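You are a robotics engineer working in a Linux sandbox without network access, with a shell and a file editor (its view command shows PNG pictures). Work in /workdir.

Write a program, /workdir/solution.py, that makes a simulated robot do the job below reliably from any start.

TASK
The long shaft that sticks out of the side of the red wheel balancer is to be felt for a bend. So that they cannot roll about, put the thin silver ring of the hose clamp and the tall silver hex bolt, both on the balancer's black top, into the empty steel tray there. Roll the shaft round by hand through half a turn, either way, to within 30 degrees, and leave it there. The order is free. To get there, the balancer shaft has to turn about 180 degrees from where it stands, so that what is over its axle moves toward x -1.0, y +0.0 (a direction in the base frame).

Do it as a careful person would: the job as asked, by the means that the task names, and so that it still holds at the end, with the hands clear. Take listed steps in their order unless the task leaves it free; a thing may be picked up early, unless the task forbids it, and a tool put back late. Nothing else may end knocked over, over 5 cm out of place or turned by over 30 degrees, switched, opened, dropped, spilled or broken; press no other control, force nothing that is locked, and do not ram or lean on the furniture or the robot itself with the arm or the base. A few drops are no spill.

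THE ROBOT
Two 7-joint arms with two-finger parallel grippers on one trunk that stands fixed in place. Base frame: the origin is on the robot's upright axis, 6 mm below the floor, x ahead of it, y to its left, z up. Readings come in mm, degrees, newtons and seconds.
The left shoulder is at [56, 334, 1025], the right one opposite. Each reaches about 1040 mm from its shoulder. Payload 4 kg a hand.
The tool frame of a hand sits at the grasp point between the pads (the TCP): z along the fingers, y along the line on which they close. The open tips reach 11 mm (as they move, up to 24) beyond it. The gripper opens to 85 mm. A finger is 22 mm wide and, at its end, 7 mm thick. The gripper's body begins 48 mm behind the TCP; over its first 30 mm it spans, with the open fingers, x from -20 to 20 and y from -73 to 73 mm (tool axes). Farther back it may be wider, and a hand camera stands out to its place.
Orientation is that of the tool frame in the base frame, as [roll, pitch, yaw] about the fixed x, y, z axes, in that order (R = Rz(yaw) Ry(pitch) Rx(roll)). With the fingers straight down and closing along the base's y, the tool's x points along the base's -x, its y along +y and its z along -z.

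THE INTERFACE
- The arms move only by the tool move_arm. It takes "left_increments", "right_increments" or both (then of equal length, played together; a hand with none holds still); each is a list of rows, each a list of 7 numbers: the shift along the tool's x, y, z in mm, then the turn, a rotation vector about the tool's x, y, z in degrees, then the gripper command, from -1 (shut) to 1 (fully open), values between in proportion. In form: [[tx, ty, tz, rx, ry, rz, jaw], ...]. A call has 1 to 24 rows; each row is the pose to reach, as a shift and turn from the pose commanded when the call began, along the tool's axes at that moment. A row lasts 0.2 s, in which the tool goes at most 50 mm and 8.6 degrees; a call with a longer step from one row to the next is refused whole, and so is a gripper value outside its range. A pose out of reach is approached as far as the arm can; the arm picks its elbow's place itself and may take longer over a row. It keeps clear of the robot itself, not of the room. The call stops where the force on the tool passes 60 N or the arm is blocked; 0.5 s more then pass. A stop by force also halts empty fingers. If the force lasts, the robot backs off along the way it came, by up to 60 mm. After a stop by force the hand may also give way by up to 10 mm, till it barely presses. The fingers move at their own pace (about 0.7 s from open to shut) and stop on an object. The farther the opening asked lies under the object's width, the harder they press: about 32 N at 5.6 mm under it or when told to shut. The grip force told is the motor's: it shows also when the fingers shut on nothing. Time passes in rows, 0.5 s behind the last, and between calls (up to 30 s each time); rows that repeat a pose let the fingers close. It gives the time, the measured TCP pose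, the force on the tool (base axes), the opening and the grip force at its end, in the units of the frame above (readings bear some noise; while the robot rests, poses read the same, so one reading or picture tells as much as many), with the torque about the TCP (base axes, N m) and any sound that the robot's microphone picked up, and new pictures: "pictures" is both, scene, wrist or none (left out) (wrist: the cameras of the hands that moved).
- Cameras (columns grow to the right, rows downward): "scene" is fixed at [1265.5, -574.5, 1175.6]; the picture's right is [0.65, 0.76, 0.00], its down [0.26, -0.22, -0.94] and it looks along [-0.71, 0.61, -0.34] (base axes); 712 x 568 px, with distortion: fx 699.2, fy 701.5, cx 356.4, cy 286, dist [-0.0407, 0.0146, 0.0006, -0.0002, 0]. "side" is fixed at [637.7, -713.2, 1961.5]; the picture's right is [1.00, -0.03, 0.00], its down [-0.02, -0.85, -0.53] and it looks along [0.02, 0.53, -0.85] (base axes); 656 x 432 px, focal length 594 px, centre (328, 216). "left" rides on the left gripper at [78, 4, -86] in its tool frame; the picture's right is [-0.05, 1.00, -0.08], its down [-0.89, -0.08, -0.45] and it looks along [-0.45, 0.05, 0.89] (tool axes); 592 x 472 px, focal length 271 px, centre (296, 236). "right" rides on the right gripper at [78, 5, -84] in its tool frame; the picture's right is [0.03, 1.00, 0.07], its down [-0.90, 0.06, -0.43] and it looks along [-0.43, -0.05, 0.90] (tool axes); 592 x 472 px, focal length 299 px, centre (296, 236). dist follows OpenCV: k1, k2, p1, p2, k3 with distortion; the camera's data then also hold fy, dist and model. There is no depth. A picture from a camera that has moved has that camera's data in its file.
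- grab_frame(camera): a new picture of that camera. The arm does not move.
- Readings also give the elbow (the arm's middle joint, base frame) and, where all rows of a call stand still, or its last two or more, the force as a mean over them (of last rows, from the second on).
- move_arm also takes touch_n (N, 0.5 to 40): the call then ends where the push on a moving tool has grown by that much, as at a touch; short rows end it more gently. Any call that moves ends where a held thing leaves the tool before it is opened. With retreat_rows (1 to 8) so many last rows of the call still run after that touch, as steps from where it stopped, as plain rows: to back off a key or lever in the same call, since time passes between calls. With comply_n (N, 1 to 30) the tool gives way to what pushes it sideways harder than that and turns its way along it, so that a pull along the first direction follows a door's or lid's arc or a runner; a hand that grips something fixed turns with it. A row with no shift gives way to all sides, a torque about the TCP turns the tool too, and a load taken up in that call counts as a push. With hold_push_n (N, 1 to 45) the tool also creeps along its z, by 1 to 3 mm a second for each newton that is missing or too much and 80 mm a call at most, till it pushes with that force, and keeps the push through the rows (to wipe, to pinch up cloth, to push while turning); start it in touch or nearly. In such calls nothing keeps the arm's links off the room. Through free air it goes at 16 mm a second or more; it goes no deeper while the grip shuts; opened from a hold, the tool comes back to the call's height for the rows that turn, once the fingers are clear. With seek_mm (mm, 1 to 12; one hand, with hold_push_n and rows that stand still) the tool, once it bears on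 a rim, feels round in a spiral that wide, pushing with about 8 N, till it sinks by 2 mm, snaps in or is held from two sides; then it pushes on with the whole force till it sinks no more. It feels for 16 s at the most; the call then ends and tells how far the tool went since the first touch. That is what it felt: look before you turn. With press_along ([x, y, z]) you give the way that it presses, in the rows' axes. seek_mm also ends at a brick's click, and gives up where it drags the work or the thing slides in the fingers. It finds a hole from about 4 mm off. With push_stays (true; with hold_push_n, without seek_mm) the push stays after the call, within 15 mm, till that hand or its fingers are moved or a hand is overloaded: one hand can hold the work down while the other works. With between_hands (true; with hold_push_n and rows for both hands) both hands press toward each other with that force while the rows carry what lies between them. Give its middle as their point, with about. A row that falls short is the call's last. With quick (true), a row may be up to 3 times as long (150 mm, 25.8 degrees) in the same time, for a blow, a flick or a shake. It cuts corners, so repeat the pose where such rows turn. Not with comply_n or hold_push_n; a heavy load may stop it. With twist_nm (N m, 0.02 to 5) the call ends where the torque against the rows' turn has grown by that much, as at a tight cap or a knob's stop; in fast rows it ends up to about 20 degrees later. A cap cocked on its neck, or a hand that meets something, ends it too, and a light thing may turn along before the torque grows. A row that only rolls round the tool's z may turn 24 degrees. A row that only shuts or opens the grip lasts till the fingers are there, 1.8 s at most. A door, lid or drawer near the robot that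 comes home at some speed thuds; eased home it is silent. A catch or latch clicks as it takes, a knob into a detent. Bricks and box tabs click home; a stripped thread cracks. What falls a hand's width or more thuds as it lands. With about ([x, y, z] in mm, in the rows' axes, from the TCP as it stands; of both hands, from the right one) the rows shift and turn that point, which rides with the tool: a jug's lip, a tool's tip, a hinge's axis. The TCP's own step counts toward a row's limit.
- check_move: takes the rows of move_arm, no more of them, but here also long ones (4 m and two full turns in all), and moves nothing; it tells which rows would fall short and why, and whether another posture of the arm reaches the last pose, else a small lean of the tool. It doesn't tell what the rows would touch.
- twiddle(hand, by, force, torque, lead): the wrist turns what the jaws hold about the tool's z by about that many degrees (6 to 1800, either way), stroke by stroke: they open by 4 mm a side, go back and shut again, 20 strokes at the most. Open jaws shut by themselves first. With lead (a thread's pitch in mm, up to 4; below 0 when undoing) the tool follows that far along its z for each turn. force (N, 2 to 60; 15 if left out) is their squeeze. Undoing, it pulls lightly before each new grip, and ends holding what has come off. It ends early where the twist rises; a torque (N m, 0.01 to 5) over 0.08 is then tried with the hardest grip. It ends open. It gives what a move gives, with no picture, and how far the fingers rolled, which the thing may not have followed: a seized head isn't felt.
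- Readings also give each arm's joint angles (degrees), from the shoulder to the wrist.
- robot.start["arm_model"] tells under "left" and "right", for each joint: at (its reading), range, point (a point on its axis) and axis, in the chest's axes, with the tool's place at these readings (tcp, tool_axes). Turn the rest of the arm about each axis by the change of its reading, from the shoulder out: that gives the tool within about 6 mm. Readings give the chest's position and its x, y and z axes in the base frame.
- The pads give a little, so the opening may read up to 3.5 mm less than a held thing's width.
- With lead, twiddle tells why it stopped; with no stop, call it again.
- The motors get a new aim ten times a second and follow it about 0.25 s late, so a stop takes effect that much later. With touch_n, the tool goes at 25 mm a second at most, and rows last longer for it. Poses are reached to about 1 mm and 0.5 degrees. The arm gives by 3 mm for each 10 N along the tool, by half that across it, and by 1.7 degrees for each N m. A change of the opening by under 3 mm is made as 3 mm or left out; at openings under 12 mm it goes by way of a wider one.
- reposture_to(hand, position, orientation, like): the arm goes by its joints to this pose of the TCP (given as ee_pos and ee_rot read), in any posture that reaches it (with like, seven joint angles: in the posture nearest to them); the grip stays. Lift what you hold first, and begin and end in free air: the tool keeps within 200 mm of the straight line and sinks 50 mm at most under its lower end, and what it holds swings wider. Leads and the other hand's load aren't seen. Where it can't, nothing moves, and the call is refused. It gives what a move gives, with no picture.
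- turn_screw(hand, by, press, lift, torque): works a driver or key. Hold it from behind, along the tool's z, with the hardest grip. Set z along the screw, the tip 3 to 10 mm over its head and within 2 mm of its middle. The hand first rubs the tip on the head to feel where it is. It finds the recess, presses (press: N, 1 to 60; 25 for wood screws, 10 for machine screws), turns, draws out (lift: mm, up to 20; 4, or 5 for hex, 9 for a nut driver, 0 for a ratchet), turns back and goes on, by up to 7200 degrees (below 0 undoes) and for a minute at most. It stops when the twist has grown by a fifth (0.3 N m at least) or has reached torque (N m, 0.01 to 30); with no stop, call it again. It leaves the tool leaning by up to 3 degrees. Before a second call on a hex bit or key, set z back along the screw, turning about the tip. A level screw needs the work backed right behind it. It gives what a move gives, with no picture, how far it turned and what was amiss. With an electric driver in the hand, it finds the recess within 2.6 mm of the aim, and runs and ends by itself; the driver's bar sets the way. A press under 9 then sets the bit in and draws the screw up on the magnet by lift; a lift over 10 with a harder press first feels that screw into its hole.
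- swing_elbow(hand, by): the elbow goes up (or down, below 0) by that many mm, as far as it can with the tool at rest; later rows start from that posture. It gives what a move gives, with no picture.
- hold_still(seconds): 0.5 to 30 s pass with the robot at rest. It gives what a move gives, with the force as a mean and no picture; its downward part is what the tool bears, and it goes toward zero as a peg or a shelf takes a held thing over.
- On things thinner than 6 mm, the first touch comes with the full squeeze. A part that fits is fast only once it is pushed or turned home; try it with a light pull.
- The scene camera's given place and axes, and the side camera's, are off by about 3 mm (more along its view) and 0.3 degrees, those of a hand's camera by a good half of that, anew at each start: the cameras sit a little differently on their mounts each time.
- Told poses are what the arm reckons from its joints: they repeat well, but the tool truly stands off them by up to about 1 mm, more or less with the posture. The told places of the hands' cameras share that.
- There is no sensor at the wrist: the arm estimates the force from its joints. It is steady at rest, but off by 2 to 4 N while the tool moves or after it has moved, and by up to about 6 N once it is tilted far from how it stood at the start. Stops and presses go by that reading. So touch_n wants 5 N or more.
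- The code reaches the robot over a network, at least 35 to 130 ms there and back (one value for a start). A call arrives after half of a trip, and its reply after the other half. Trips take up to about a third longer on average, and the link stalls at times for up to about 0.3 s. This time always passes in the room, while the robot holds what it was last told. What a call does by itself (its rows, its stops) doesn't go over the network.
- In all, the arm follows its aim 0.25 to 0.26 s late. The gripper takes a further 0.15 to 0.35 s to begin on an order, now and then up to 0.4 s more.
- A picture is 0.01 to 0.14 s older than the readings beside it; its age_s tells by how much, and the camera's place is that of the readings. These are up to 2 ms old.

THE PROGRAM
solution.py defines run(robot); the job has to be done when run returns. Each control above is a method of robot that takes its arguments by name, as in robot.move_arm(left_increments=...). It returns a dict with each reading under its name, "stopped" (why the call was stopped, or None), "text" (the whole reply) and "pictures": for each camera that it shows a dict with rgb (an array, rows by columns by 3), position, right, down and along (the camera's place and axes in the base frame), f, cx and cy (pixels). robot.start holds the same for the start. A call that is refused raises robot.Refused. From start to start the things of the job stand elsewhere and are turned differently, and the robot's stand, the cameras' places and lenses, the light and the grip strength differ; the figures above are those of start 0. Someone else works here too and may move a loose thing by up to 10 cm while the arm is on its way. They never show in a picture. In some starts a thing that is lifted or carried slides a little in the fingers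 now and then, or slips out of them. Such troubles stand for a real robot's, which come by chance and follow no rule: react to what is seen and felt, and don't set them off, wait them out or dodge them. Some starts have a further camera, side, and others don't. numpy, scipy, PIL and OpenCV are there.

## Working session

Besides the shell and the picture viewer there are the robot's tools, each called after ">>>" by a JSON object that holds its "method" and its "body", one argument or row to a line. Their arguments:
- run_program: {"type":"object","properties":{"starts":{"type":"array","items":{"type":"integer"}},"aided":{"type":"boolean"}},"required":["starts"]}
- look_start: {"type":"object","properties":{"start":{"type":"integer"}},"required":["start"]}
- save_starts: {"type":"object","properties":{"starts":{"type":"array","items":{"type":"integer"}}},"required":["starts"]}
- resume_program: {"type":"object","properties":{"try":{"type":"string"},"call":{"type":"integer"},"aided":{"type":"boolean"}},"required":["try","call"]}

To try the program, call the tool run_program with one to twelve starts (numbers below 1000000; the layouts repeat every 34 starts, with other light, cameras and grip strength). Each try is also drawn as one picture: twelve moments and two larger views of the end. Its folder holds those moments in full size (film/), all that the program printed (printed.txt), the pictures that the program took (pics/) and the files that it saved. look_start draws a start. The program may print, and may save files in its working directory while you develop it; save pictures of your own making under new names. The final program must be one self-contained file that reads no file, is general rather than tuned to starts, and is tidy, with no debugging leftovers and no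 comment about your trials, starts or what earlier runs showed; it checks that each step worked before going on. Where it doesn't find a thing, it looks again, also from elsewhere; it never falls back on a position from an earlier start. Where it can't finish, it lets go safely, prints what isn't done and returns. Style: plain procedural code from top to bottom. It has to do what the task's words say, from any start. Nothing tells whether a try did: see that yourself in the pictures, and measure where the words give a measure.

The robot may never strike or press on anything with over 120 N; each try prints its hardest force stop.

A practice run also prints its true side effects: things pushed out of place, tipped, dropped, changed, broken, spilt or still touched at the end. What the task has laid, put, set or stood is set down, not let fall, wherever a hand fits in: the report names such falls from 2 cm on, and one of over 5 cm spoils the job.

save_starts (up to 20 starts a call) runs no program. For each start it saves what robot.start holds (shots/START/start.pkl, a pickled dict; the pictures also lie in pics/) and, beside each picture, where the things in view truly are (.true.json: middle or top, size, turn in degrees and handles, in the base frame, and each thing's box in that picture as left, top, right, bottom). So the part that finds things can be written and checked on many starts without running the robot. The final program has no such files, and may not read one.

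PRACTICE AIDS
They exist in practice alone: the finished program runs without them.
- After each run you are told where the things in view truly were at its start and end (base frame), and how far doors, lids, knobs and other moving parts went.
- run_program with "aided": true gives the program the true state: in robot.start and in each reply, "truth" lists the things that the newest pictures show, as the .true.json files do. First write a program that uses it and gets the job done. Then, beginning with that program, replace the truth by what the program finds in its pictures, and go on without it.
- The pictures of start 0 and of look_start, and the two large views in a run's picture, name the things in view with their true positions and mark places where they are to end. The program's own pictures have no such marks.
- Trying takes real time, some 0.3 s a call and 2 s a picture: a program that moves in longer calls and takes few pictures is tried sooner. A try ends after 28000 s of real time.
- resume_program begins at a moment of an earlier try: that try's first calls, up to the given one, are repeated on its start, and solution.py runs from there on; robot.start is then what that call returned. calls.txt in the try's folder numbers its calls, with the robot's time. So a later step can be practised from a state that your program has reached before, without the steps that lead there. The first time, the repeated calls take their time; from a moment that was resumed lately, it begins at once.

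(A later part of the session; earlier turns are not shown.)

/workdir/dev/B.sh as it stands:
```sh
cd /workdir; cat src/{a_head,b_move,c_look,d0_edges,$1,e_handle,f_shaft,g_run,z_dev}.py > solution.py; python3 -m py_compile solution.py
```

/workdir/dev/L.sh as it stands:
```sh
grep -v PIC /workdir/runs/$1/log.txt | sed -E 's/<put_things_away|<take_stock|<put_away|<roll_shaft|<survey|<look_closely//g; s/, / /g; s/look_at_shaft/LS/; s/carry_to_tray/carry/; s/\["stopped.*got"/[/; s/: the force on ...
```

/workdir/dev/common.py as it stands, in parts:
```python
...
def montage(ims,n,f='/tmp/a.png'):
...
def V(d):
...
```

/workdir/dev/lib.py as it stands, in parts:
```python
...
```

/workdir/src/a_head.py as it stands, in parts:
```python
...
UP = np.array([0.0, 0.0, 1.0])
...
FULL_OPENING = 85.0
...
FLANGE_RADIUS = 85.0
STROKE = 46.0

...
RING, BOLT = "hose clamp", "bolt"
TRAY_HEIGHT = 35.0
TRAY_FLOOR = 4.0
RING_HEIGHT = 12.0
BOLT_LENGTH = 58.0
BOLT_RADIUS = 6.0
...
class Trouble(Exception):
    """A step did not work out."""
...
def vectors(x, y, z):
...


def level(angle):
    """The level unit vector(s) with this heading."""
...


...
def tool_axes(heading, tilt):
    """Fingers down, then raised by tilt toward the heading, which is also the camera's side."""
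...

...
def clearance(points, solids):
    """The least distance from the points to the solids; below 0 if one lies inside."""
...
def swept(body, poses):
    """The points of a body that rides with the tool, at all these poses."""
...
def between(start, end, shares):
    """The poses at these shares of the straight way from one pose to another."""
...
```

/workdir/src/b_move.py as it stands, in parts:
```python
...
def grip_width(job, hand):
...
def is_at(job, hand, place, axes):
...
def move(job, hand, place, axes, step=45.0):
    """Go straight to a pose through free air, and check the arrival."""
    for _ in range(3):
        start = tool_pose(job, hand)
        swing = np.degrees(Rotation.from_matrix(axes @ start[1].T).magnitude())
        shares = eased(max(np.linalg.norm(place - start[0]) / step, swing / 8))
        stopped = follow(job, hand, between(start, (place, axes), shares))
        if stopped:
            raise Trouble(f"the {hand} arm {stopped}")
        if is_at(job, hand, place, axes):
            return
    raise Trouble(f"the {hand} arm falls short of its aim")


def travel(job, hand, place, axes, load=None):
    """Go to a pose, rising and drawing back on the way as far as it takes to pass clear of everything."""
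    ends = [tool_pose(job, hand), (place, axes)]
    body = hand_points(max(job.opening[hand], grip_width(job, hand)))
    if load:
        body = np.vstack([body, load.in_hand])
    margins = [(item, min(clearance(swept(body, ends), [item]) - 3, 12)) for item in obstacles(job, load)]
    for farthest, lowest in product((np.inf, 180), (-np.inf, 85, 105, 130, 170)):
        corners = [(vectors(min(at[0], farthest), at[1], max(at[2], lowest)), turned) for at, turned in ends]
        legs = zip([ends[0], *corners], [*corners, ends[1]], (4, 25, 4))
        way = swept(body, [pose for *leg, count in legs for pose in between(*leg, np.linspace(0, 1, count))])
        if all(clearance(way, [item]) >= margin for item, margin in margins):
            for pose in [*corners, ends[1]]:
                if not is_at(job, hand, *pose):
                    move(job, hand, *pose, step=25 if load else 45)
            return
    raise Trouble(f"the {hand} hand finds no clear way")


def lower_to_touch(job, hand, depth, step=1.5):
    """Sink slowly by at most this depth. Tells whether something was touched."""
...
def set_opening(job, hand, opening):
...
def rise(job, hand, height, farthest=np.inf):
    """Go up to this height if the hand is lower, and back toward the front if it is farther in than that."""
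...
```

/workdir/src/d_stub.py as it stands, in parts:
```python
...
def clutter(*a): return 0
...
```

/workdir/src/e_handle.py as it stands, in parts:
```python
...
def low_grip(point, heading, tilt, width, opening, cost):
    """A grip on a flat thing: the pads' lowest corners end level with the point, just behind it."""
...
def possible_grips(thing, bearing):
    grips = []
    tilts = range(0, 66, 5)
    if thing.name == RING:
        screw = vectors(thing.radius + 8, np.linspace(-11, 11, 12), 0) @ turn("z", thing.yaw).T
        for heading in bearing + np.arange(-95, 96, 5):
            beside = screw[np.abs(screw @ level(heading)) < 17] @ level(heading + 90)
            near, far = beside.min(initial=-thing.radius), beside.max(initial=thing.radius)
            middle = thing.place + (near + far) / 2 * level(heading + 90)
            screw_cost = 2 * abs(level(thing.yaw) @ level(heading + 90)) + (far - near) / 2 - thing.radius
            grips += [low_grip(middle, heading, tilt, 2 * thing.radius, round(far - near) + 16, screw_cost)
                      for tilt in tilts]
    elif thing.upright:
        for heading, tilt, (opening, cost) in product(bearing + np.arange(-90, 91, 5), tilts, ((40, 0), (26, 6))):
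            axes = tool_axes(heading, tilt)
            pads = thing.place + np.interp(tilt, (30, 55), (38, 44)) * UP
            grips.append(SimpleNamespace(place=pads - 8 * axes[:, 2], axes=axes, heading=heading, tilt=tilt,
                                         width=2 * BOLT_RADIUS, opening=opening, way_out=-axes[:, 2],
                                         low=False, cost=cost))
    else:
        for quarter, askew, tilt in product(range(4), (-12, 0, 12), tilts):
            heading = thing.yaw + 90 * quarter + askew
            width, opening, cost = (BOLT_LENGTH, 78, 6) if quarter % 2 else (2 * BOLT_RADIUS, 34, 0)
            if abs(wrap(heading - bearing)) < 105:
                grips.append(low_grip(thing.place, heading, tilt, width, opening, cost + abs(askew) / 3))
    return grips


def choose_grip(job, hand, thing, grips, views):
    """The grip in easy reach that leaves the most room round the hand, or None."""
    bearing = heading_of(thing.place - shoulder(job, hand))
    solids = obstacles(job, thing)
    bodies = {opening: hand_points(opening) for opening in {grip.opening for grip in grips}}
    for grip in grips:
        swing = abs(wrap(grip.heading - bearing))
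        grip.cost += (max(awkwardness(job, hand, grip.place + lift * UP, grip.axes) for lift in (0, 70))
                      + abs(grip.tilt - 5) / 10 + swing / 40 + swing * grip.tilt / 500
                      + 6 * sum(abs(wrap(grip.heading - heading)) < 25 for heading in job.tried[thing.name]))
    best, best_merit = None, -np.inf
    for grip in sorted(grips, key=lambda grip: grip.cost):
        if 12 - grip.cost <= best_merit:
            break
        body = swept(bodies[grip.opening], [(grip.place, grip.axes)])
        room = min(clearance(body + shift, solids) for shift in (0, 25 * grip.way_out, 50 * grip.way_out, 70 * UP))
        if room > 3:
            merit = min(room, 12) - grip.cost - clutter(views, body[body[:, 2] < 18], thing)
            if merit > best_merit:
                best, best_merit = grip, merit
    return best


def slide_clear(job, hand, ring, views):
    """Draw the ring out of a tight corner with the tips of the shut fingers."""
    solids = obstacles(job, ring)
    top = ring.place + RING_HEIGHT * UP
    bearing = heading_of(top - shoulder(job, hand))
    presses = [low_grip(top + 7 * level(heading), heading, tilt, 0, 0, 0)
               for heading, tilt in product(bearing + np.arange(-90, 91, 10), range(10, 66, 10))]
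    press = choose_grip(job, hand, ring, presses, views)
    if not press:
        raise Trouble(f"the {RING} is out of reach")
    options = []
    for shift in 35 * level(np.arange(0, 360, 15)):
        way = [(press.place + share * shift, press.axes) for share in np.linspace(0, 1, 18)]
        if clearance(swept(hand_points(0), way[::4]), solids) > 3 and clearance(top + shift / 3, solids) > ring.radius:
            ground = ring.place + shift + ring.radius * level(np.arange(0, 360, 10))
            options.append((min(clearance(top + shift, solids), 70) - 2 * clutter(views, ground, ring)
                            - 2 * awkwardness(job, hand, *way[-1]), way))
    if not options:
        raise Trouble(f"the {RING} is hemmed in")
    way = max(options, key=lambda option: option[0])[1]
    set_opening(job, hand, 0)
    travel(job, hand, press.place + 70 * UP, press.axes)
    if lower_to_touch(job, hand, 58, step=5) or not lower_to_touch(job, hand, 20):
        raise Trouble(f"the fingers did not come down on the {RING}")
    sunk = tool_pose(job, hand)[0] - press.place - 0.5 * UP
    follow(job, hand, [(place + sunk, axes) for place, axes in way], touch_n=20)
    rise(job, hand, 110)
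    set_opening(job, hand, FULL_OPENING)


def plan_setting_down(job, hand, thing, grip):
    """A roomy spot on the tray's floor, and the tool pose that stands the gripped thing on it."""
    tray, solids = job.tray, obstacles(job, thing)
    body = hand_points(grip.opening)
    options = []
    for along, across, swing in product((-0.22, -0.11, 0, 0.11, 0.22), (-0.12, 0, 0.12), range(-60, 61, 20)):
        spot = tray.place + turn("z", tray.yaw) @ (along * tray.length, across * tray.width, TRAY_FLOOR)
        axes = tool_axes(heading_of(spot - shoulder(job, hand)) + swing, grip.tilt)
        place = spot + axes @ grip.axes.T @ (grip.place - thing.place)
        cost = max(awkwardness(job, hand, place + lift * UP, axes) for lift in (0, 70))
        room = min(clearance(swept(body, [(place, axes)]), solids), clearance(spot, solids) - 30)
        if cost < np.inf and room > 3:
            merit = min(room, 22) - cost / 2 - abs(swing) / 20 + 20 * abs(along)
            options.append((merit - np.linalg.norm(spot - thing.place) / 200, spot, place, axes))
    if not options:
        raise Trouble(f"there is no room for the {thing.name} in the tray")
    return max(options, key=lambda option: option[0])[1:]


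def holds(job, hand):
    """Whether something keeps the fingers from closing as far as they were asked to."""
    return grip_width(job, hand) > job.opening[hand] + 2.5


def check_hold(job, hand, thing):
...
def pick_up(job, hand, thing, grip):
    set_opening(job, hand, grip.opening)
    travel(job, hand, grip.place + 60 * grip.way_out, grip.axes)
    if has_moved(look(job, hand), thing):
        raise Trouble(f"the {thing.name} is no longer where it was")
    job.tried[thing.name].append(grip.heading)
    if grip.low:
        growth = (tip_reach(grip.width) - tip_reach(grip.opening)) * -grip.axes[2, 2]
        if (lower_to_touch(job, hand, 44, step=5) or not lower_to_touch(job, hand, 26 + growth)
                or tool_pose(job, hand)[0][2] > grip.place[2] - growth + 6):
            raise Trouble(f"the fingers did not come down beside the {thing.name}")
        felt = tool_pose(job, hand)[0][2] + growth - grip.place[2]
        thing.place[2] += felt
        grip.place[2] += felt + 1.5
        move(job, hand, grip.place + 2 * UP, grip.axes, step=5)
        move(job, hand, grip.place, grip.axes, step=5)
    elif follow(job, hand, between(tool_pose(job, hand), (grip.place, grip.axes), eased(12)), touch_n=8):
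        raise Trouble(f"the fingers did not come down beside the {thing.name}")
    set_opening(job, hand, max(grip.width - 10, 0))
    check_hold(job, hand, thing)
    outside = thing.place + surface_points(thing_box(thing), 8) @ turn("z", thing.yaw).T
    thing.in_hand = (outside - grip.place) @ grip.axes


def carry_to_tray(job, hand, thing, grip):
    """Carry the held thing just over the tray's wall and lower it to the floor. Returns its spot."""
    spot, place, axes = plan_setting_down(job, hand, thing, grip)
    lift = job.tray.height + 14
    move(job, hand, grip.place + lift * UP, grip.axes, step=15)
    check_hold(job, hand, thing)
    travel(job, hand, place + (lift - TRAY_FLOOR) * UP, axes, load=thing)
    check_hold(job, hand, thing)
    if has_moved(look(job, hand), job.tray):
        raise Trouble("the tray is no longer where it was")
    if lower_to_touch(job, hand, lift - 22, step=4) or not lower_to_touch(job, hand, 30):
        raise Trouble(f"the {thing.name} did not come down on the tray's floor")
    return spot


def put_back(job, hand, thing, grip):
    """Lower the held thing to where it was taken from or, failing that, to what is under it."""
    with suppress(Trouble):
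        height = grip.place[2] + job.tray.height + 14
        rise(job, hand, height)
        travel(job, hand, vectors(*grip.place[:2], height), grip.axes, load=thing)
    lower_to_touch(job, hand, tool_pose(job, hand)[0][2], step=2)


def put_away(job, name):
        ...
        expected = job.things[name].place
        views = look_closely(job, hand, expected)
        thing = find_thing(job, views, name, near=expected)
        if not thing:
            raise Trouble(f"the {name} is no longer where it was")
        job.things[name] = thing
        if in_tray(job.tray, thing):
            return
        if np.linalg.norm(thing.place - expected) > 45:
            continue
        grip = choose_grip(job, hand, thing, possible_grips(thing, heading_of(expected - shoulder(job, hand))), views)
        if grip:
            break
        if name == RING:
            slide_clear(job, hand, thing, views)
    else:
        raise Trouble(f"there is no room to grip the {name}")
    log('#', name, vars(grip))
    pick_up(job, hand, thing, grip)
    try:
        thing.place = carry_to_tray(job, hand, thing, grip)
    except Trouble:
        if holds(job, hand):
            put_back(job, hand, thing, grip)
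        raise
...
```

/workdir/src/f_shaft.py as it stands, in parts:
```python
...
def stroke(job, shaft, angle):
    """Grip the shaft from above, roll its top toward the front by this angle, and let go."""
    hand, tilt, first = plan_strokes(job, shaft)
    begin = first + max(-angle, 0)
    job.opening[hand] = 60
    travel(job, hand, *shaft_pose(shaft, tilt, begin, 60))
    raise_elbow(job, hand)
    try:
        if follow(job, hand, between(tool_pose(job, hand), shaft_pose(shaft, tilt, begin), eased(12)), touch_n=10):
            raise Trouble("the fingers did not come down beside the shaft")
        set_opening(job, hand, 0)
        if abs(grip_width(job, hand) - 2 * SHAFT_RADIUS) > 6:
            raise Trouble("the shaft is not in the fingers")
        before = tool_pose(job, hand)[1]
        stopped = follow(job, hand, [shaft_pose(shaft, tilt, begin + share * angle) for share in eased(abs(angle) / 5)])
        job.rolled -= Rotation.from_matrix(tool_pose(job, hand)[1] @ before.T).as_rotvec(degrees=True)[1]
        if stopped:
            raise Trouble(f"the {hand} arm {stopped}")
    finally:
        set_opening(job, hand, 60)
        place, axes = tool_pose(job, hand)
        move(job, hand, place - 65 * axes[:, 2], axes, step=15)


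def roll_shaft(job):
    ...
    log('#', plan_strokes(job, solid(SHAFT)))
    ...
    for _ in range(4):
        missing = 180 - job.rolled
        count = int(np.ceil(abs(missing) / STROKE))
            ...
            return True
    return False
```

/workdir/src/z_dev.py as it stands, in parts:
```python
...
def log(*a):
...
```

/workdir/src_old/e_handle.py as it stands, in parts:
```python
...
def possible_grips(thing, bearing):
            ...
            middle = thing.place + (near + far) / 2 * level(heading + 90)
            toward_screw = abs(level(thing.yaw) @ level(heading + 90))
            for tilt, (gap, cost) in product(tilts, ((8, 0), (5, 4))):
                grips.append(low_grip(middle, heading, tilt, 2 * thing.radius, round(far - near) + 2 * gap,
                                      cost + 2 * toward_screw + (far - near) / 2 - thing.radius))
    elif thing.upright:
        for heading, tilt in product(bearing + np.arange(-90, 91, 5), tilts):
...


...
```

View /tmp/a.png

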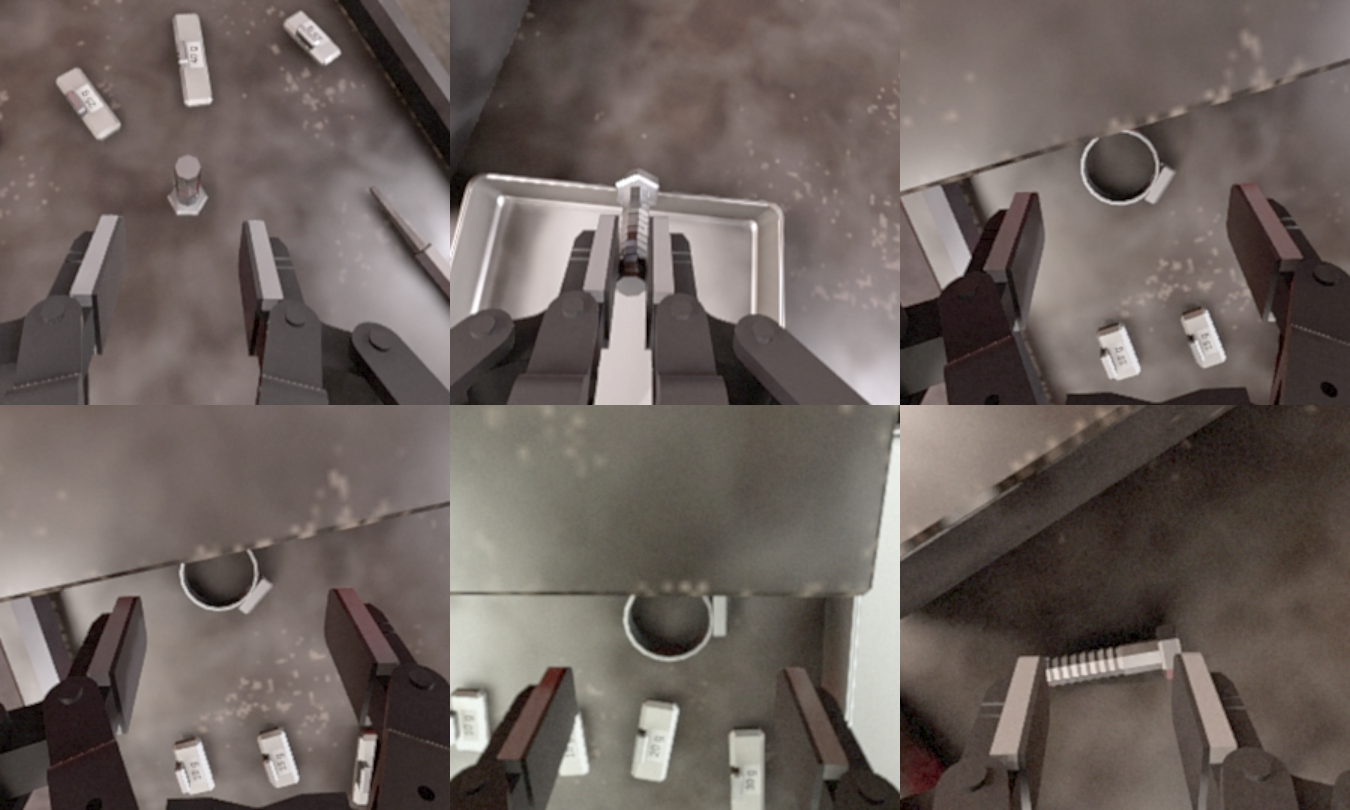

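```bash
cd /workdir && python3 - <<'E'
def rep(p,pairs):
    s=open(p).read()
    for a,b in pairs:
        assert s.count(a)==1,(p,a)
        s=s.replace(a,b)
    open(p,'w').write(s)
rep('src/a_head.py',[('TRAY_FLOOR = 4.0\n','TRAY_FLOOR = 4.0\nCARRY_HEIGHT = 64.0\n'),('STROKE = 46.0','STROKE = 47.0')])
rep('src/b_move.py',[('''    for farthest, lowest in product((np.inf, 180), (-np.inf, 85, 105, 130, 170)):
        corners = [(vectors(min(at[0], farthest), at[1], max(at[2], lowest)), turned) for at, turned in ends]
        legs = zip([ends[0], *corners], [*corners, ends[1]], (4, 25, 4))
        way = swept(body, [pose for *leg, count in legs for pose in between(*leg, np.linspace(0, 1, count))])
        if all(clearance(way, [item]) >= margin for item, margin in margins):
            for pose in [*corners, ends[1]]:
                if not is_at(job, hand, *pose):
                    move(job, hand, *pose, step=25 if load else 45)
            return
    raise Trouble(f"the {hand} hand finds no clear way")
''','''    routes = []
    for back, lowest in product((0, 25, 80), (-np.inf, 90, 120, 150, 180)):
        corners = [(vectors(x - back, y - back / 2, max(z, lowest)), turned) for (x, y, z), turned in ends]
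        legs = zip([ends[0], *corners], [*corners, ends[1]], (6, 25, 6))
        way = swept(body, [pose for *leg, count in legs for pose in between(*leg, np.linspace(0, 1, count))])
        routes.append((max(margin - clearance(way, [item]) for item, margin in margins), corners))
        if routes[-1][0] <= 0:
            break
    shortfall, corners = min(routes, key=lambda route: route[0])
    if shortfall > 6:
        raise Trouble(f"the {hand} hand finds no clear way")
    for pose in [*corners, ends[1]]:
        if not is_at(job, hand, *pose):
            move(job, hand, *pose, step=25 if load else 45)
''')])
rep('src/e_handle.py',[('''            screw_cost = 2 * abs(level(thing.yaw) @ level(heading + 90)) + (far - near) / 2 - thing.radius
            grips += [low_grip(middle, heading, tilt, 2 * thing.radius, round(far - near) + 16, screw_cost)
                      for tilt in tilts]
''','''            toward_screw = abs(level(thing.yaw) @ level(heading + 90))
            on_screw = min(far - near - 2 * thing.radius, 4) / 4
            grips += [low_grip(middle, heading, tilt, far - near, round(far - near) + 16,
                               3 * toward_screw + on_screw * (4 + tilt / 3)) for tilt in tilts]
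'''),
('''        for heading, tilt, (opening, cost) in product(bearing + np.arange(-90, 91, 5), tilts, ((40, 0), (26, 6))):
            axes = tool_axes(heading, tilt)
            pads = thing.place + np.interp(tilt, (30, 55), (38, 44)) * UP
''','''        for heading, tilt, (height, opening, cost) in product(bearing + np.arange(-90, 91, 10), tilts,
                                                              ((34, 40, 0), (43, 40, 3), (43, 26, 8))):
            axes = tool_axes(heading, tilt)
            pads = thing.place + height * UP
'''),
('''    """The grip in easy reach that leaves the most room round the hand, or None."""''','''    """The grip in easy reach that leaves the most room round the hand, here and in the tray, or None."""'''),
('''            merit = min(room, 12) - grip.cost - clutter(views, body[body[:, 2] < 18], thing)
            if merit > best_merit:
                best, best_merit = grip, merit
''','''            grip.merit = min(room, 12) - grip.cost - clutter(views, body[body[:, 2] < 18], thing)
            if grip.merit > best_merit and (grip.opening == 0 or plan_setting_down(job, hand, thing, grip)):
                best, best_merit = grip, grip.merit
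'''),
('''    """Draw the ring out of a tight corner with the tips of the shut fingers."""''','''    """Draw the ring out of a tight corner with the tips of the shut fingers. Tells whether there was a way."""'''),
('''    if not press:
        raise Trouble(f"the {RING} is out of reach")
''','''    if not press or clearance(top, solids) > 60:
        return False
'''),
('''        raise Trouble(f"the {RING} is hemmed in")
''','''        return False
'''),
('''    rise(job, hand, 110)
    set_opening(job, hand, FULL_OPENING)
''','''    rise(job, hand, 110)
    set_opening(job, hand, FULL_OPENING)
    return True
'''),
('''    """A roomy spot on the tray's floor, and the tool pose that stands the gripped thing on it."""''','''    """A roomy spot on the tray's floor and the tool pose that stands the gripped thing on it, or None."""'''),
('''    if not options:
        raise Trouble(f"there is no room for the {thing.name} in the tray")
    return max(options, key=lambda option: option[0])[1:]
''','''    return max(options, key=lambda option: option[0])[1:] if options else None
'''),
('felt + 1.5','felt + 0.3'),
('''    set_opening(job, hand, max(grip.width - 10, 0))
    check_hold(job, hand, thing)
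''','''    set_opening(job, hand, 0)
    check_hold(job, hand, thing)
    job.tried[thing.name].clear()
'''),
('''    lift = job.tray.height + 14
    move(job, hand, grip.place + lift * UP, grip.axes, step=15)''','''    move(job, hand, grip.place + CARRY_HEIGHT * UP, grip.axes, step=15)'''),
('place + (lift - TRAY_FLOOR) * UP','place + (CARRY_HEIGHT - TRAY_FLOOR) * UP'),
('lower_to_touch(job, hand, lift - 22, step=4) or not lower_to_touch(job, hand, 30)','lower_to_touch(job, hand, CARRY_HEIGHT - 28, step=4) or not lower_to_touch(job, hand, 42)'),
('height = grip.place[2] + job.tray.height + 14','height = grip.place[2] + CARRY_HEIGHT + 20'),
('''    for _ in range(3):
        expected''','''    for last in (False, False, True):
        expected'''),
('''        if np.linalg.norm(thing.place - expected) > 45:
            continue
''','''        if np.linalg.norm(thing.place - expected) > 45 and not last:
            continue
'''),
('''        if grip:
            break
        if name == RING:
            slide_clear(job, hand, thing, views)
    else:
''','''        if last or name != RING or (grip and grip.merit > 1) or not slide_clear(job, hand, thing, views):
            break
    if not grip:
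'''),
('''    return grip_width(job, hand) > job.opening[hand] + 2.5''','''    return grip_width(job, hand) > job.opening[hand] + 5'''),
])
rep('src/f_shaft.py',[("missing = 180 - job.rolled","missing = 1.03 * (180 - job.rolled)")])
E
cat > dev/rep.py <<'E'
def rep(p,pairs):
    s=open(p).read()
    for a,b in pairs:
        assert s.count(a)==1,(p,s.count(a),a)
        s=s.replace(a,b)
    open(p,'w').write(s)
E
bash dev/B.sh d_stub
python3 - <<'E'
import re,glob
for f in sorted(glob.glob('/workdir/runs/009*/log.txt')):
    L=[(int(m.group(3)),m.group(1),m.group(2)) for l in open(f) if (m:=re.match(r'\d+ \S+ (\w) (\S+).*elbY (-?\d+)',l)) and int(l.split()[0])>3]
    print(f[-16:-8],min(L)[0],min(L)[2][:40],max(L)[0],max(L)[2][:40])
E
```

```text
start102 -150 move<travel<look_at<look_at_flange<roll_ 780 move<travel<look_at<look_closely<put_awa
start103 -144 move<travel<look_at<look_at_flange<roll_ 689 move<travel<look_at<look_closely<put_awa
start104 -108 set_opening<stroke<roll_shaft 447 lower_to_touch<pick_up<put_away<put_thin
start105 -139 move<travel<look_at<look_at_shaft<roll_s 830 move<travel<look_at<look_closely<put_awa
start106 -155 move<travel<look_at<look_at_flange<roll_ 780 move<travel<look_at<look_closely<put_awa
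start107 -158 move<travel<look_at<look_at_flange<roll_ 775 move<travel<look_at<look_closely<put_awa
start108 -177 move<travel<look_at<look_at_flange<roll_ 709 set_opening<put_away<put_things_away
start109 -235 park<park<withdraw<roll_shaft 640 lower_to_touch<slide_clear<put_away<put_
start110 -104 move<travel<look_at<look_at_flange<roll_ 790 move<travel<look_at<look_closely<put_awa
start111 -126 move<travel<look_at<look_at_flange<roll_ 780 set_opening<pick_up<put_away<put_things_
start126 -250 park<park<withdraw<roll_shaft 602 move<travel<look_at<look_closely<put_awa
start135 3 set_opening<stroke<roll_shaft 786 move<travel<look_at<look_closely<put_awa
```

>>> {"method": "run_program", "body": {
  "starts": [105,108,115,120,127,129,132,134],
  "aided": true
}}

```text
start 105: the program ran to its end; ended at 252 s after 121 calls; force stops 0; side effects: none; picture: runs/010_start105/film.png
truly, at the start (base frame, mm): hose clamp middle [640.0, 286.0, 772.0], turned -78.0 degrees; parts tray middle [669.0, 51.0, 784.0], turned -166.0 degrees; M12 x 50 hex bolt middle [938.0, 20.0, 794.0], turned -108.0 degrees; balancer shaft middle [703.0, -390.0, 678.0], turned to -0.0 degrees (shut 0.0, open 360.0); wheel weight middle [573.0, 223.0, 772.0], turned 1.0 degrees; wheel weight middle [577.0, 263.0, 772.0], turned 10.0 degrees; wheel weight middle [576.0, 306.0, 772.0], turned 5.0 degrees; wheel weight middle [576.0, 166.0, 772.0], turned 11.0 degrees
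truly, at the end (base frame, mm): hose clamp middle [642.0, 40.0, 776.0], turned -124.0 degrees; parts tray middle [669.0, 51.0, 784.0], turned -166.0 degrees; M12 x 50 hex bolt middle [719.0, 63.0, 798.0], turned -64.0 degrees; balancer shaft middle [703.0, -390.0, 678.0], turned to 178.3 degrees (shut 0.0, open 360.0); wheel weight middle [576.0, 306.0, 772.0], turned 5.0 degrees; wheel weight middle [577.0, 263.0, 772.0], turned 10.0 degrees; wheel weight middle [573.0, 223.0, 772.0], turned 1.0 degrees; wheel weight middle [576.0, 166.0, 772.0], turned 11.0 degrees
truly, parts that move: balancer shaft turns from 0 (shut) to 360 (open) degrees: -0 at the start, -0.1 to 178.3 on the way, 178.3 at the end; balancer calibrate button slides from 0 (shut) to 4 (open) mm: -0 at the start, -0 to -0 on the way, -0 at the end; balancer mode switch turns from 0 (shut) to 90 (open) degrees: 0 at the start, 0 to 0 on the way, 0 at the end; balancer spin button slides from 0 (shut) to 4 (open) mm: -0 at the start, -0 to -0 on the way, -0 at the end; balancer power switch turns from 0 (shut) to 90 (open) degrees: -0 at the start, -0 to -0 on the way, -0 at the end

start 108: the program ran to its end; ended at 246 s after 120 calls; force stops 0; side effects: none; picture: runs/010_start108/film.png
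truly, at the start (base frame, mm): hose clamp middle [716.0, 327.0, 760.0], turned -138.0 degrees; parts tray middle [672.0, 138.0, 771.0], turned 76.0 degrees; M12 x 50 hex bolt middle [869.0, 179.0, 783.0], turned 29.0 degrees; balancer shaft middle [672.0, -276.0, 667.0], turned to -0.0 degrees (shut 0.0, open 360.0); wheel weight middle [603.0, 312.0, 761.0], turned 3.0 degrees; wheel weight middle [620.0, 359.0, 761.0], turned -16.0 degrees; wheel weight middle [641.0, 408.0, 761.0], turned 2.0 degrees; wheel weight middle [649.0, 456.0, 761.0], turned -1.0 degrees; pin punch middle [806.0, -37.0, 759.0], turned -17.0 degrees
truly, at the end (base frame, mm): hose clamp middle [681.0, 189.0, 764.0], turned -141.0 degrees; parts tray middle [672.0, 138.0, 771.0], turned 76.0 degrees; M12 x 50 hex bolt middle [676.0, 80.0, 787.0], turned -22.0 degrees; balancer shaft middle [672.0, -276.0, 667.0], turned to 182.5 degrees (shut 0.0, open 360.0); wheel weight middle [603.0, 312.0, 761.0], turned 3.0 degrees; wheel weight middle [620.0, 359.0, 761.0], turned -16.0 degrees; wheel weight middle [641.0, 408.0, 761.0], turned 2.0 degrees; wheel weight middle [649.0, 456.0, 761.0], turned -1.0 degrees
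truly, parts that move: balancer shaft turns from 0 (shut) to 360 (open) degrees: -0 at the start, -0 to 182.5 on the way, 182.5 at the end; balancer calibrate button slides from 0 (shut) to 4 (open) mm: -0 at the start, -0 to -0 on the way, -0 at the end; balancer spin button slides from 0 (shut) to 4 (open) mm: -0 at the start, -0 to -0 on the way, -0 at the end; balancer mode switch turns from 0 (shut) to 90 (open) degrees: 0 at the start, 0 to 0 on the way, 0 at the end; balancer power switch turns from 0 (shut) to 90 (open) degrees: 0 at the start, 0 to 0 on the way, 0 at the end

start 115: the program ran to its end; ended at 229 s after 113 calls; force stops 0; side effects: none; picture: runs/010_start115/film.png
truly, at the start (base frame, mm): hose clamp middle [215.0, 753.0, 774.0], turned -90.0 degrees; parts tray middle [316.0, 580.0, 785.0], turned 138.0 degrees; M12 x 50 hex bolt middle [412.0, 736.0, 796.0], turned -119.0 degrees; balancer shaft middle [644.0, 295.0, 680.0], turned to -0.0 degrees (shut 0.0, open 360.0); wheel weight middle [143.0, 629.0, 774.0], turned 44.0 degrees; wheel weight middle [115.0, 674.0, 774.0], turned 37.0 degrees; wheel weight middle [84.0, 719.0, 774.0], turned 54.0 degrees; wheel weight middle [61.0, 761.0, 774.0], turned 50.0 degrees; balancer calibrate button middle [436.0, 993.0, 1024.0], slid to -0.0 (shut 0.0, open 4.0); balancer spin button middle [494.0, 938.0, 1024.0], slid to -0.0 (shut 0.0, open 4.0); balancer mode switch middle [361.0, 1059.0, 1025.0], turned to 0.0 degrees (shut 0.0, open 90.0)
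truly, at the end (base frame, mm): hose clamp middle [306.0, 607.0, 778.0], turned -101.0 degrees; parts tray middle [316.0, 580.0, 785.0], turned 138.0 degrees; M12 x 50 hex bolt middle [343.0, 529.0, 800.0], turned -145.0 degrees; balancer shaft middle [644.0, 295.0, 680.0], turned to 179.5 degrees (shut 0.0, open 360.0); pin punch middle [549.0, 611.0, 773.0], turned 20.0 degrees
truly, parts that move: balancer shaft turns from 0 (shut) to 360 (open) degrees: -0 at the start, -0.1 to 179.5 on the way, 179.5 at the end; balancer calibrate button slides from 0 (shut) to 4 (open) mm: -0 at the start, -0 to -0 on the way, -0 at the end; balancer spin button slides from 0 (shut) to 4 (open) mm: -0 at the start, -0 to -0 on the way, -0 at the end; balancer mode switch turns from 0 (shut) to 90 (open) degrees: 0 at the start, 0 to 0 on the way, 0 at the end; balancer power switch turns from 0 (shut) to 90 (open) degrees: 0 at the start, 0 to 0 on the way, 0 at the end

start 120: the program ran to its end; ended at 455 s after 261 calls; force stops 0; side effects: none; picture: runs/010_start120/film.png
truly, at the start (base frame, mm): hose clamp middle [696.0, 346.0, 761.0], turned 137.0 degrees; parts tray middle [661.0, 71.0, 773.0], turned 100.0 degrees; M12 x 50 hex bolt middle [936.0, 108.0, 784.0], turned 69.0 degrees; balancer shaft middle [648.0, -388.0, 668.0], turned to -0.0 degrees (shut 0.0, open 360.0); wheel weight middle [613.0, 238.0, 762.0], turned 2.0 degrees; wheel weight middle [631.0, 291.0, 762.0], turned -17.0 degrees; wheel weight middle [622.0, 336.0, 762.0], turned 2.0 degrees; wheel weight middle [625.0, 385.0, 761.0], turned 0.0 degrees; pin punch middle [777.0, -96.0, 760.0], turned 46.0 degrees
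truly, at the end (base frame, mm): hose clamp middle [666.0, 21.0, 765.0], turned 149.0 degrees; parts tray middle [661.0, 71.0, 773.0], turned 100.0 degrees; M12 x 50 hex bolt middle [992.0, 132.0, 763.0], turned -99.0 degrees; balancer shaft middle [648.0, -388.0, 668.0], turned to 178.9 degrees (shut 0.0, open 360.0); wheel weight middle [622.0, 336.0, 762.0], turned 2.0 degrees; wheel weight middle [625.0, 385.0, 761.0], turned 0.0 degrees; wheel weight middle [631.0, 291.0, 762.0], turned -17.0 degrees; wheel weight middle [613.0, 238.0, 762.0], turned 2.0 degrees
truly, parts that move: balancer shaft turns from 0 (shut) to 360 (open) degrees: -0 at the start, -0.1 to 178.9 on the way, 178.9 at the end; balancer calibrate button slides from 0 (shut) to 4 (open) mm: -0 at the start, -0 to -0 on the way, -0 at the end; balancer spin button slides from 0 (shut) to 4 (open) mm: -0 at the start, -0 to -0 on the way, -0 at the end; balancer mode switch turns from 0 (shut) to 90 (open) degrees: 0 at the start, 0 to 0 on the way, 0 at the end; balancer power switch turns from 0 (shut) to 90 (open) degrees: 0 at the start, 0 to 0 on the way, 0 at the end
Looking again, since the left arm stopped in row 8 (left hand): the held thing left the tool; the commanded pose is now the measured one.
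Looking again, since there is no room to grip the bolt.
Looking again, since there is no room to grip the bolt.
Looking again, since there is no room to grip the bolt.
Looking again, since there is no room to grip the bolt.
Looking again, since there is no room to grip the bolt.
Looking again, since there is no room to grip the bolt.
Looking again, since there is no room to grip the bolt.
['bolt']

start 127: the program ran to its end; ended at 246 s after 121 calls; force stops 0; side effects: none; picture: runs/010_start127/film.png
truly, at the start (base frame, mm): hose clamp middle [574.0, 218.0, 775.0], turned 47.0 degrees; parts tray middle [711.0, 161.0, 787.0], turned 101.0 degrees; M12 x 50 hex bolt middle [932.0, 33.0, 798.0], turned 86.0 degrees; balancer shaft middle [665.0, -237.0, 683.0], turned to -0.0 degrees (shut 0.0, open 360.0); wheel weight middle [633.0, 332.0, 776.0], turned -1.0 degrees; pin punch middle [862.0, 60.0, 775.0], turned 34.0 degrees
truly, at the end (base frame, mm): hose clamp middle [691.0, 184.0, 779.0], turned 35.0 degrees; parts tray middle [711.0, 161.0, 787.0], turned 101.0 degrees; M12 x 50 hex bolt middle [740.0, 116.0, 802.0], turned 50.0 degrees; balancer shaft middle [665.0, -237.0, 682.0], turned to 180.8 degrees (shut 0.0, open 360.0); wheel weight middle [633.0, 332.0, 776.0], turned -1.0 degrees; wheel weight middle [657.0, 381.0, 776.0], turned -12.0 degrees; wheel weight middle [663.0, 426.0, 776.0], turned 7.0 degrees; wheel weight middle [671.0, 481.0, 776.0], turned 3.0 degrees
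truly, parts that move: balancer shaft turns from 0 (shut) to 360 (open) degrees: -0 at the start, -0 to 180.8 on the way, 180.8 at the end; balancer calibrate button slides from 0 (shut) to 4 (open) mm: -0 at the start, -0 to -0 on the way, -0 at the end; balancer spin button slides from 0 (shut) to 4 (open) mm: -0 at the start, -0 to -0 on the way, -0 at the end; balancer mode switch turns from 0 (shut) to 90 (open) degrees: 0 at the start, 0 to 0 on the way, 0 at the end; balancer power switch turns from 0 (shut) to 90 (open) degrees: 0 at the start, 0 to 0 on the way, 0 at the end

start 129: the program ran to its end; ended at 267 s after 121 calls; force stops 0; side effects: none; picture: runs/010_start129/film.png
truly, at the start (base frame, mm): hose clamp middle [678.0, 454.0, 771.0], turned 70.0 degrees; parts tray middle [652.0, 132.0, 783.0], turned 110.0 degrees; M12 x 50 hex bolt middle [954.0, 261.0, 794.0], turned 138.0 degrees; balancer shaft middle [714.0, -262.0, 678.0], turned to -0.0 degrees (shut 0.0, open 360.0); wheel weight middle [536.0, 287.0, 772.0], turned 9.0 degrees; wheel weight middle [553.0, 333.0, 772.0], turned 1.0 degrees; wheel weight middle [543.0, 389.0, 772.0], turned 5.0 degrees; wheel weight middle [537.0, 437.0, 772.0], turned 6.0 degrees
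truly, at the end (base frame, mm): hose clamp middle [648.0, 158.0, 775.0], turned 47.0 degrees; parts tray middle [652.0, 132.0, 783.0], turned 110.0 degrees; M12 x 50 hex bolt middle [685.0, 92.0, 798.0], turned 77.0 degrees; balancer shaft middle [714.0, -262.0, 678.0], turned to 181.3 degrees (shut 0.0, open 360.0); wheel weight middle [536.0, 287.0, 772.0], turned 9.0 degrees; wheel weight middle [553.0, 333.0, 772.0], turned 1.0 degrees; wheel weight middle [543.0, 389.0, 772.0], turned 5.0 degrees; wheel weight middle [537.0, 437.0, 772.0], turned 6.0 degrees
truly, parts that move: balancer shaft turns from 0 (shut) to 360 (open) degrees: -0 at the start, -0.1 to 181.3 on the way, 181.3 at the end; balancer calibrate button slides from 0 (shut) to 4 (open) mm: -0 at the start, -0 to -0 on the way, -0 at the end; balancer spin button slides from 0 (shut) to 4 (open) mm: -0 at the start, -0 to -0 on the way, -0 at the end; balancer mode switch turns from 0 (shut) to 90 (open) degrees: 0 at the start, 0 to 0 on the way, 0 at the end; balancer power switch turns from 0 (shut) to 90 (open) degrees: -0 at the start, -0 to -0 on the way, -0 at the end

start 132: the program ran to its end; ended at 324 s after 164 calls; force stops 0; side effects: none; picture: runs/010_start132/film.png
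truly, at the start (base frame, mm): hose clamp middle [718.0, 407.0, 775.0], turned -113.0 degrees; parts tray middle [673.0, 114.0, 785.0], turned 70.0 degrees; M12 x 50 hex bolt middle [903.0, 47.0, 798.0], turned -127.0 degrees; balancer shaft middle [651.0, -336.0, 682.0], turned to -0.0 degrees (shut 0.0, open 360.0); wheel weight middle [612.0, 291.0, 775.0], turned -4.0 degrees; wheel weight middle [633.0, 334.0, 776.0], turned -13.0 degrees; wheel weight middle [641.0, 384.0, 775.0], turned 2.0 degrees; wheel weight middle [645.0, 435.0, 775.0], turned -9.0 degrees
truly, at the end (base frame, mm): hose clamp middle [652.0, 70.0, 778.0], turned 133.0 degrees; parts tray middle [673.0, 114.0, 785.0], turned 70.0 degrees; M12 x 50 hex bolt middle [708.0, 155.0, 801.0], turned -85.0 degrees; balancer shaft middle [651.0, -336.0, 682.0], turned to 181.8 degrees (shut 0.0, open 360.0); wheel weight middle [612.0, 291.0, 775.0], turned -4.0 degrees; wheel weight middle [633.0, 334.0, 776.0], turned -13.0 degrees; wheel weight middle [641.0, 384.0, 775.0], turned 2.0 degrees; wheel weight middle [645.0, 435.0, 775.0], turned -9.0 degrees
truly, parts that move: balancer shaft turns from 0 (shut) to 360 (open) degrees: -0 at the start, -0 to 181.8 on the way, 181.8 at the end; balancer calibrate button slides from 0 (shut) to 4 (open) mm: -0 at the start, -0 to -0 on the way, -0 at the end; balancer spin button slides from 0 (shut) to 4 (open) mm: -0 at the start, -0 to -0 on the way, -0 at the end; balancer mode switch turns from 0 (shut) to 90 (open) degrees: -0 at the start, -0 to -0 on the way, -0 at the end; balancer power switch turns from 0 (shut) to 90 (open) degrees: 0 at the start, 0 to 0 on the way, 0 at the end
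Looking again, since the hose clamp is not in the fingers.

start 134: the program ran to its end; ended at 236 s after 117 calls; force stops 0; side effects: none; picture: runs/010_start134/film.png
truly, at the start (base frame, mm): hose clamp middle [690.0, 416.0, 770.0], turned -77.0 degrees; parts tray middle [681.0, 155.0, 782.0], turned 113.0 degrees; M12 x 50 hex bolt middle [797.0, 235.0, 793.0], turned -27.0 degrees; balancer shaft middle [696.0, -235.0, 677.0], turned to -0.0 degrees (shut 0.0, open 360.0); wheel weight middle [584.0, 326.0, 771.0], turned 8.0 degrees; wheel weight middle [612.0, 380.0, 770.0], turned -10.0 degrees; wheel weight middle [619.0, 422.0, 770.0], turned 9.0 degrees; wheel weight middle [604.0, 467.0, 770.0], turned -1.0 degrees
truly, at the end (base frame, mm): hose clamp middle [671.0, 175.0, 774.0], turned -95.0 degrees; parts tray middle [681.0, 155.0, 782.0], turned 113.0 degrees; M12 x 50 hex bolt middle [685.0, 100.0, 797.0], turned -40.0 degrees; balancer shaft middle [696.0, -235.0, 677.0], turned to 169.0 degrees (shut 0.0, open 360.0); wheel weight middle [584.0, 326.0, 771.0], turned 8.0 degrees; wheel weight middle [612.0, 380.0, 770.0], turned -10.0 degrees; wheel weight middle [619.0, 422.0, 770.0], turned 9.0 degrees; wheel weight middle [604.0, 467.0, 770.0], turned -1.0 degrees
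truly, parts that move: balancer shaft turns from 0 (shut) to 360 (open) degrees: -0 at the start, -0 to 169 on the way, 169 at the end; balancer calibrate button slides from 0 (shut) to 4 (open) mm: -0 at the start, -0 to -0 on the way, -0 at the end; balancer spin button slides from 0 (shut) to 4 (open) mm: -0 at the start, -0 to -0 on the way, -0 at the end; balancer mode switch turns from 0 (shut) to 90 (open) degrees: -0 at the start, -0 to -0 on the way, -0 at the end
```

```bash
cd /workdir; bash dev/L.sh 010_start132 | grep -E "pick_up|slide" | cut -c1-150 | head -16;  grep -E "PIC" runs/010_start132/log.txt | cut -c1-110 | sed -E 's/look.*\[\(/ /' | awk '{print $1,$5,$6,$7}' | uniq -f1 | head; grep heading runs/010_start132/log.txt | sed -E 's/.*heading/h/' | cut -c1-90
```

```text
26 46.9 l set_opening<slide_clear [655.8 338.3 885.0] F [-0.7 3.2 -1.4] w 0.0 18.4 q [-12 38 -19 87 18 41 -14] elbY 688  
27 48.6 l move<travel<slide_clear [723.3 411.8 876.6] F [-0.9 0.5 -0.6] w 0.0 18.4 q [-15 51 -17 61 16 60 -8] elbY 720  
28 51.6 l lower_to_touch<slide_clear [723.4 411.1 818.0] F [-1.6 2.4 0.8] w 0.0 18.6 q [-14 55 -16 65 16 52 -9] elbY 723  
29 54.9 l lower_to_touch<slide_clear [723.8 410.8 806.0] F [-1.8 1.4 0.7] w 0.0 24.9 q [-14 56 -15 65 16 51 -9] elbY 723 stopped in row 14 (left hand)
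30 59.1 l slide_clear [720.5 376.5 805.8] F [0.8 2.6 1.3] w 0.0 25.1 q [-11 55 -14 67 16 50 -13] elbY 702  
31 60.9 l move<rise<slide_clear [720.6 376.7 878.4] F [-1.4 1.9 -1.1] w 0.0 17.7 q [-11 50 -15 63 15 59 -11] elbY 698  
32 63.0 l set_opening<slide_clear [720.4 376.4 878.6] F [-1.4 1.9 -1.0] w 85.3 0.0 q [-11 50 -15 63 15 59 -11] elbY 698  
39 71.9 l set_opening<pick_up [655.9 338.4 885.9] F [-0.5 1.9 -1.0] w 55.1 0.1 q [-12 38 -18 87 17 41 -12] elbY 686  
40 74.4 l move<travel<pick_up [713.8 375.0 852.8] F [-2.1 0.0 -0.4] w 55.1 0.0 q [-3 51 -4 64 11 57 -41] elbY 657  
42 76.8 l lower_to_touch<pick_up [713.4 375.5 808.4] F [0.3 1.1 1.2] w 55.1 0.0 q [-3 54 -3 67 11 52 -42] elbY 657  
43 81.0 l lower_to_touch<pick_up [713.1 375.0 790.3] F [0.0 1.6 0.4] w 55.1 0.2 q [-3 55 -3 68 11 50 -42] elbY 656 stopped in row 18 (left hand): the 
44 82.2 l move<pick_up [713.4 374.9 794.7] F [0.2 0.9 -1.6] w 55.1 0.1 q [-3 55 -3 68 11 50 -42] elbY 656  
45 83.1 l move<pick_up [713.5 375.0 793.5] F [0.1 0.9 -0.9] w 55.1 0.1 q [-3 55 -3 67 11 50 -41] elbY 658  
46 85.1 l set_opening<pick_up [713.4 375.5 794.3] F [-0.2 1.8 1.1] w 0.0 28.3 q [-3 55 -3 67 11 50 -42] elbY 658  
70 118.5 l set_opening<pick_up [822.5 3.9 875.1] F [-0.5 2.7 -0.7] w 40.0 0.1 q [16 61 -18 51 24 37 -12] elbY 538  
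71 120.0 l move<travel<pick_up [861.4 61.4 853.7] F [-0.4 1.7 -1.0] w 40.0 0.0 q [12 62 -16 56 28 25 -17] elbY 566  
3 [718.0, 407.0, 775.0],
34 [714.0, 373.0, 775.0],
51 [697.0, 311.0, 775.0],
107 [651.0, 69.0, 838.0],
114 [652.0, 70.0, 778.0],
h': np.float64(41.11792042636516), 'tilt': 10, 'width': np.float64(39.0), 'opening': 55, '
h': np.float64(-14.211884026804475), 'tilt': 40, 'width': 12.0, 'opening': 40, 'way_out': 
h': np.float64(67.77088393199786), 'tilt': 20, 'width': np.float64(39.0), 'opening': 55, '
```

```bash
cd /workdir/dev; python3 - <<'E'
from lib import *
ims=[]
for r in ('009_start102','009_start104','009_start110','009_start135','010_start115','010_start127'):
    s,v=V(r)
    for x in v[:3]+[v[4]]: ims.append(cv2.resize(x['pic']['rgb'],(320,250),interpolation=cv2.INTER_AREA))
montage(ims,4)
E
```

```text
(no output)
```

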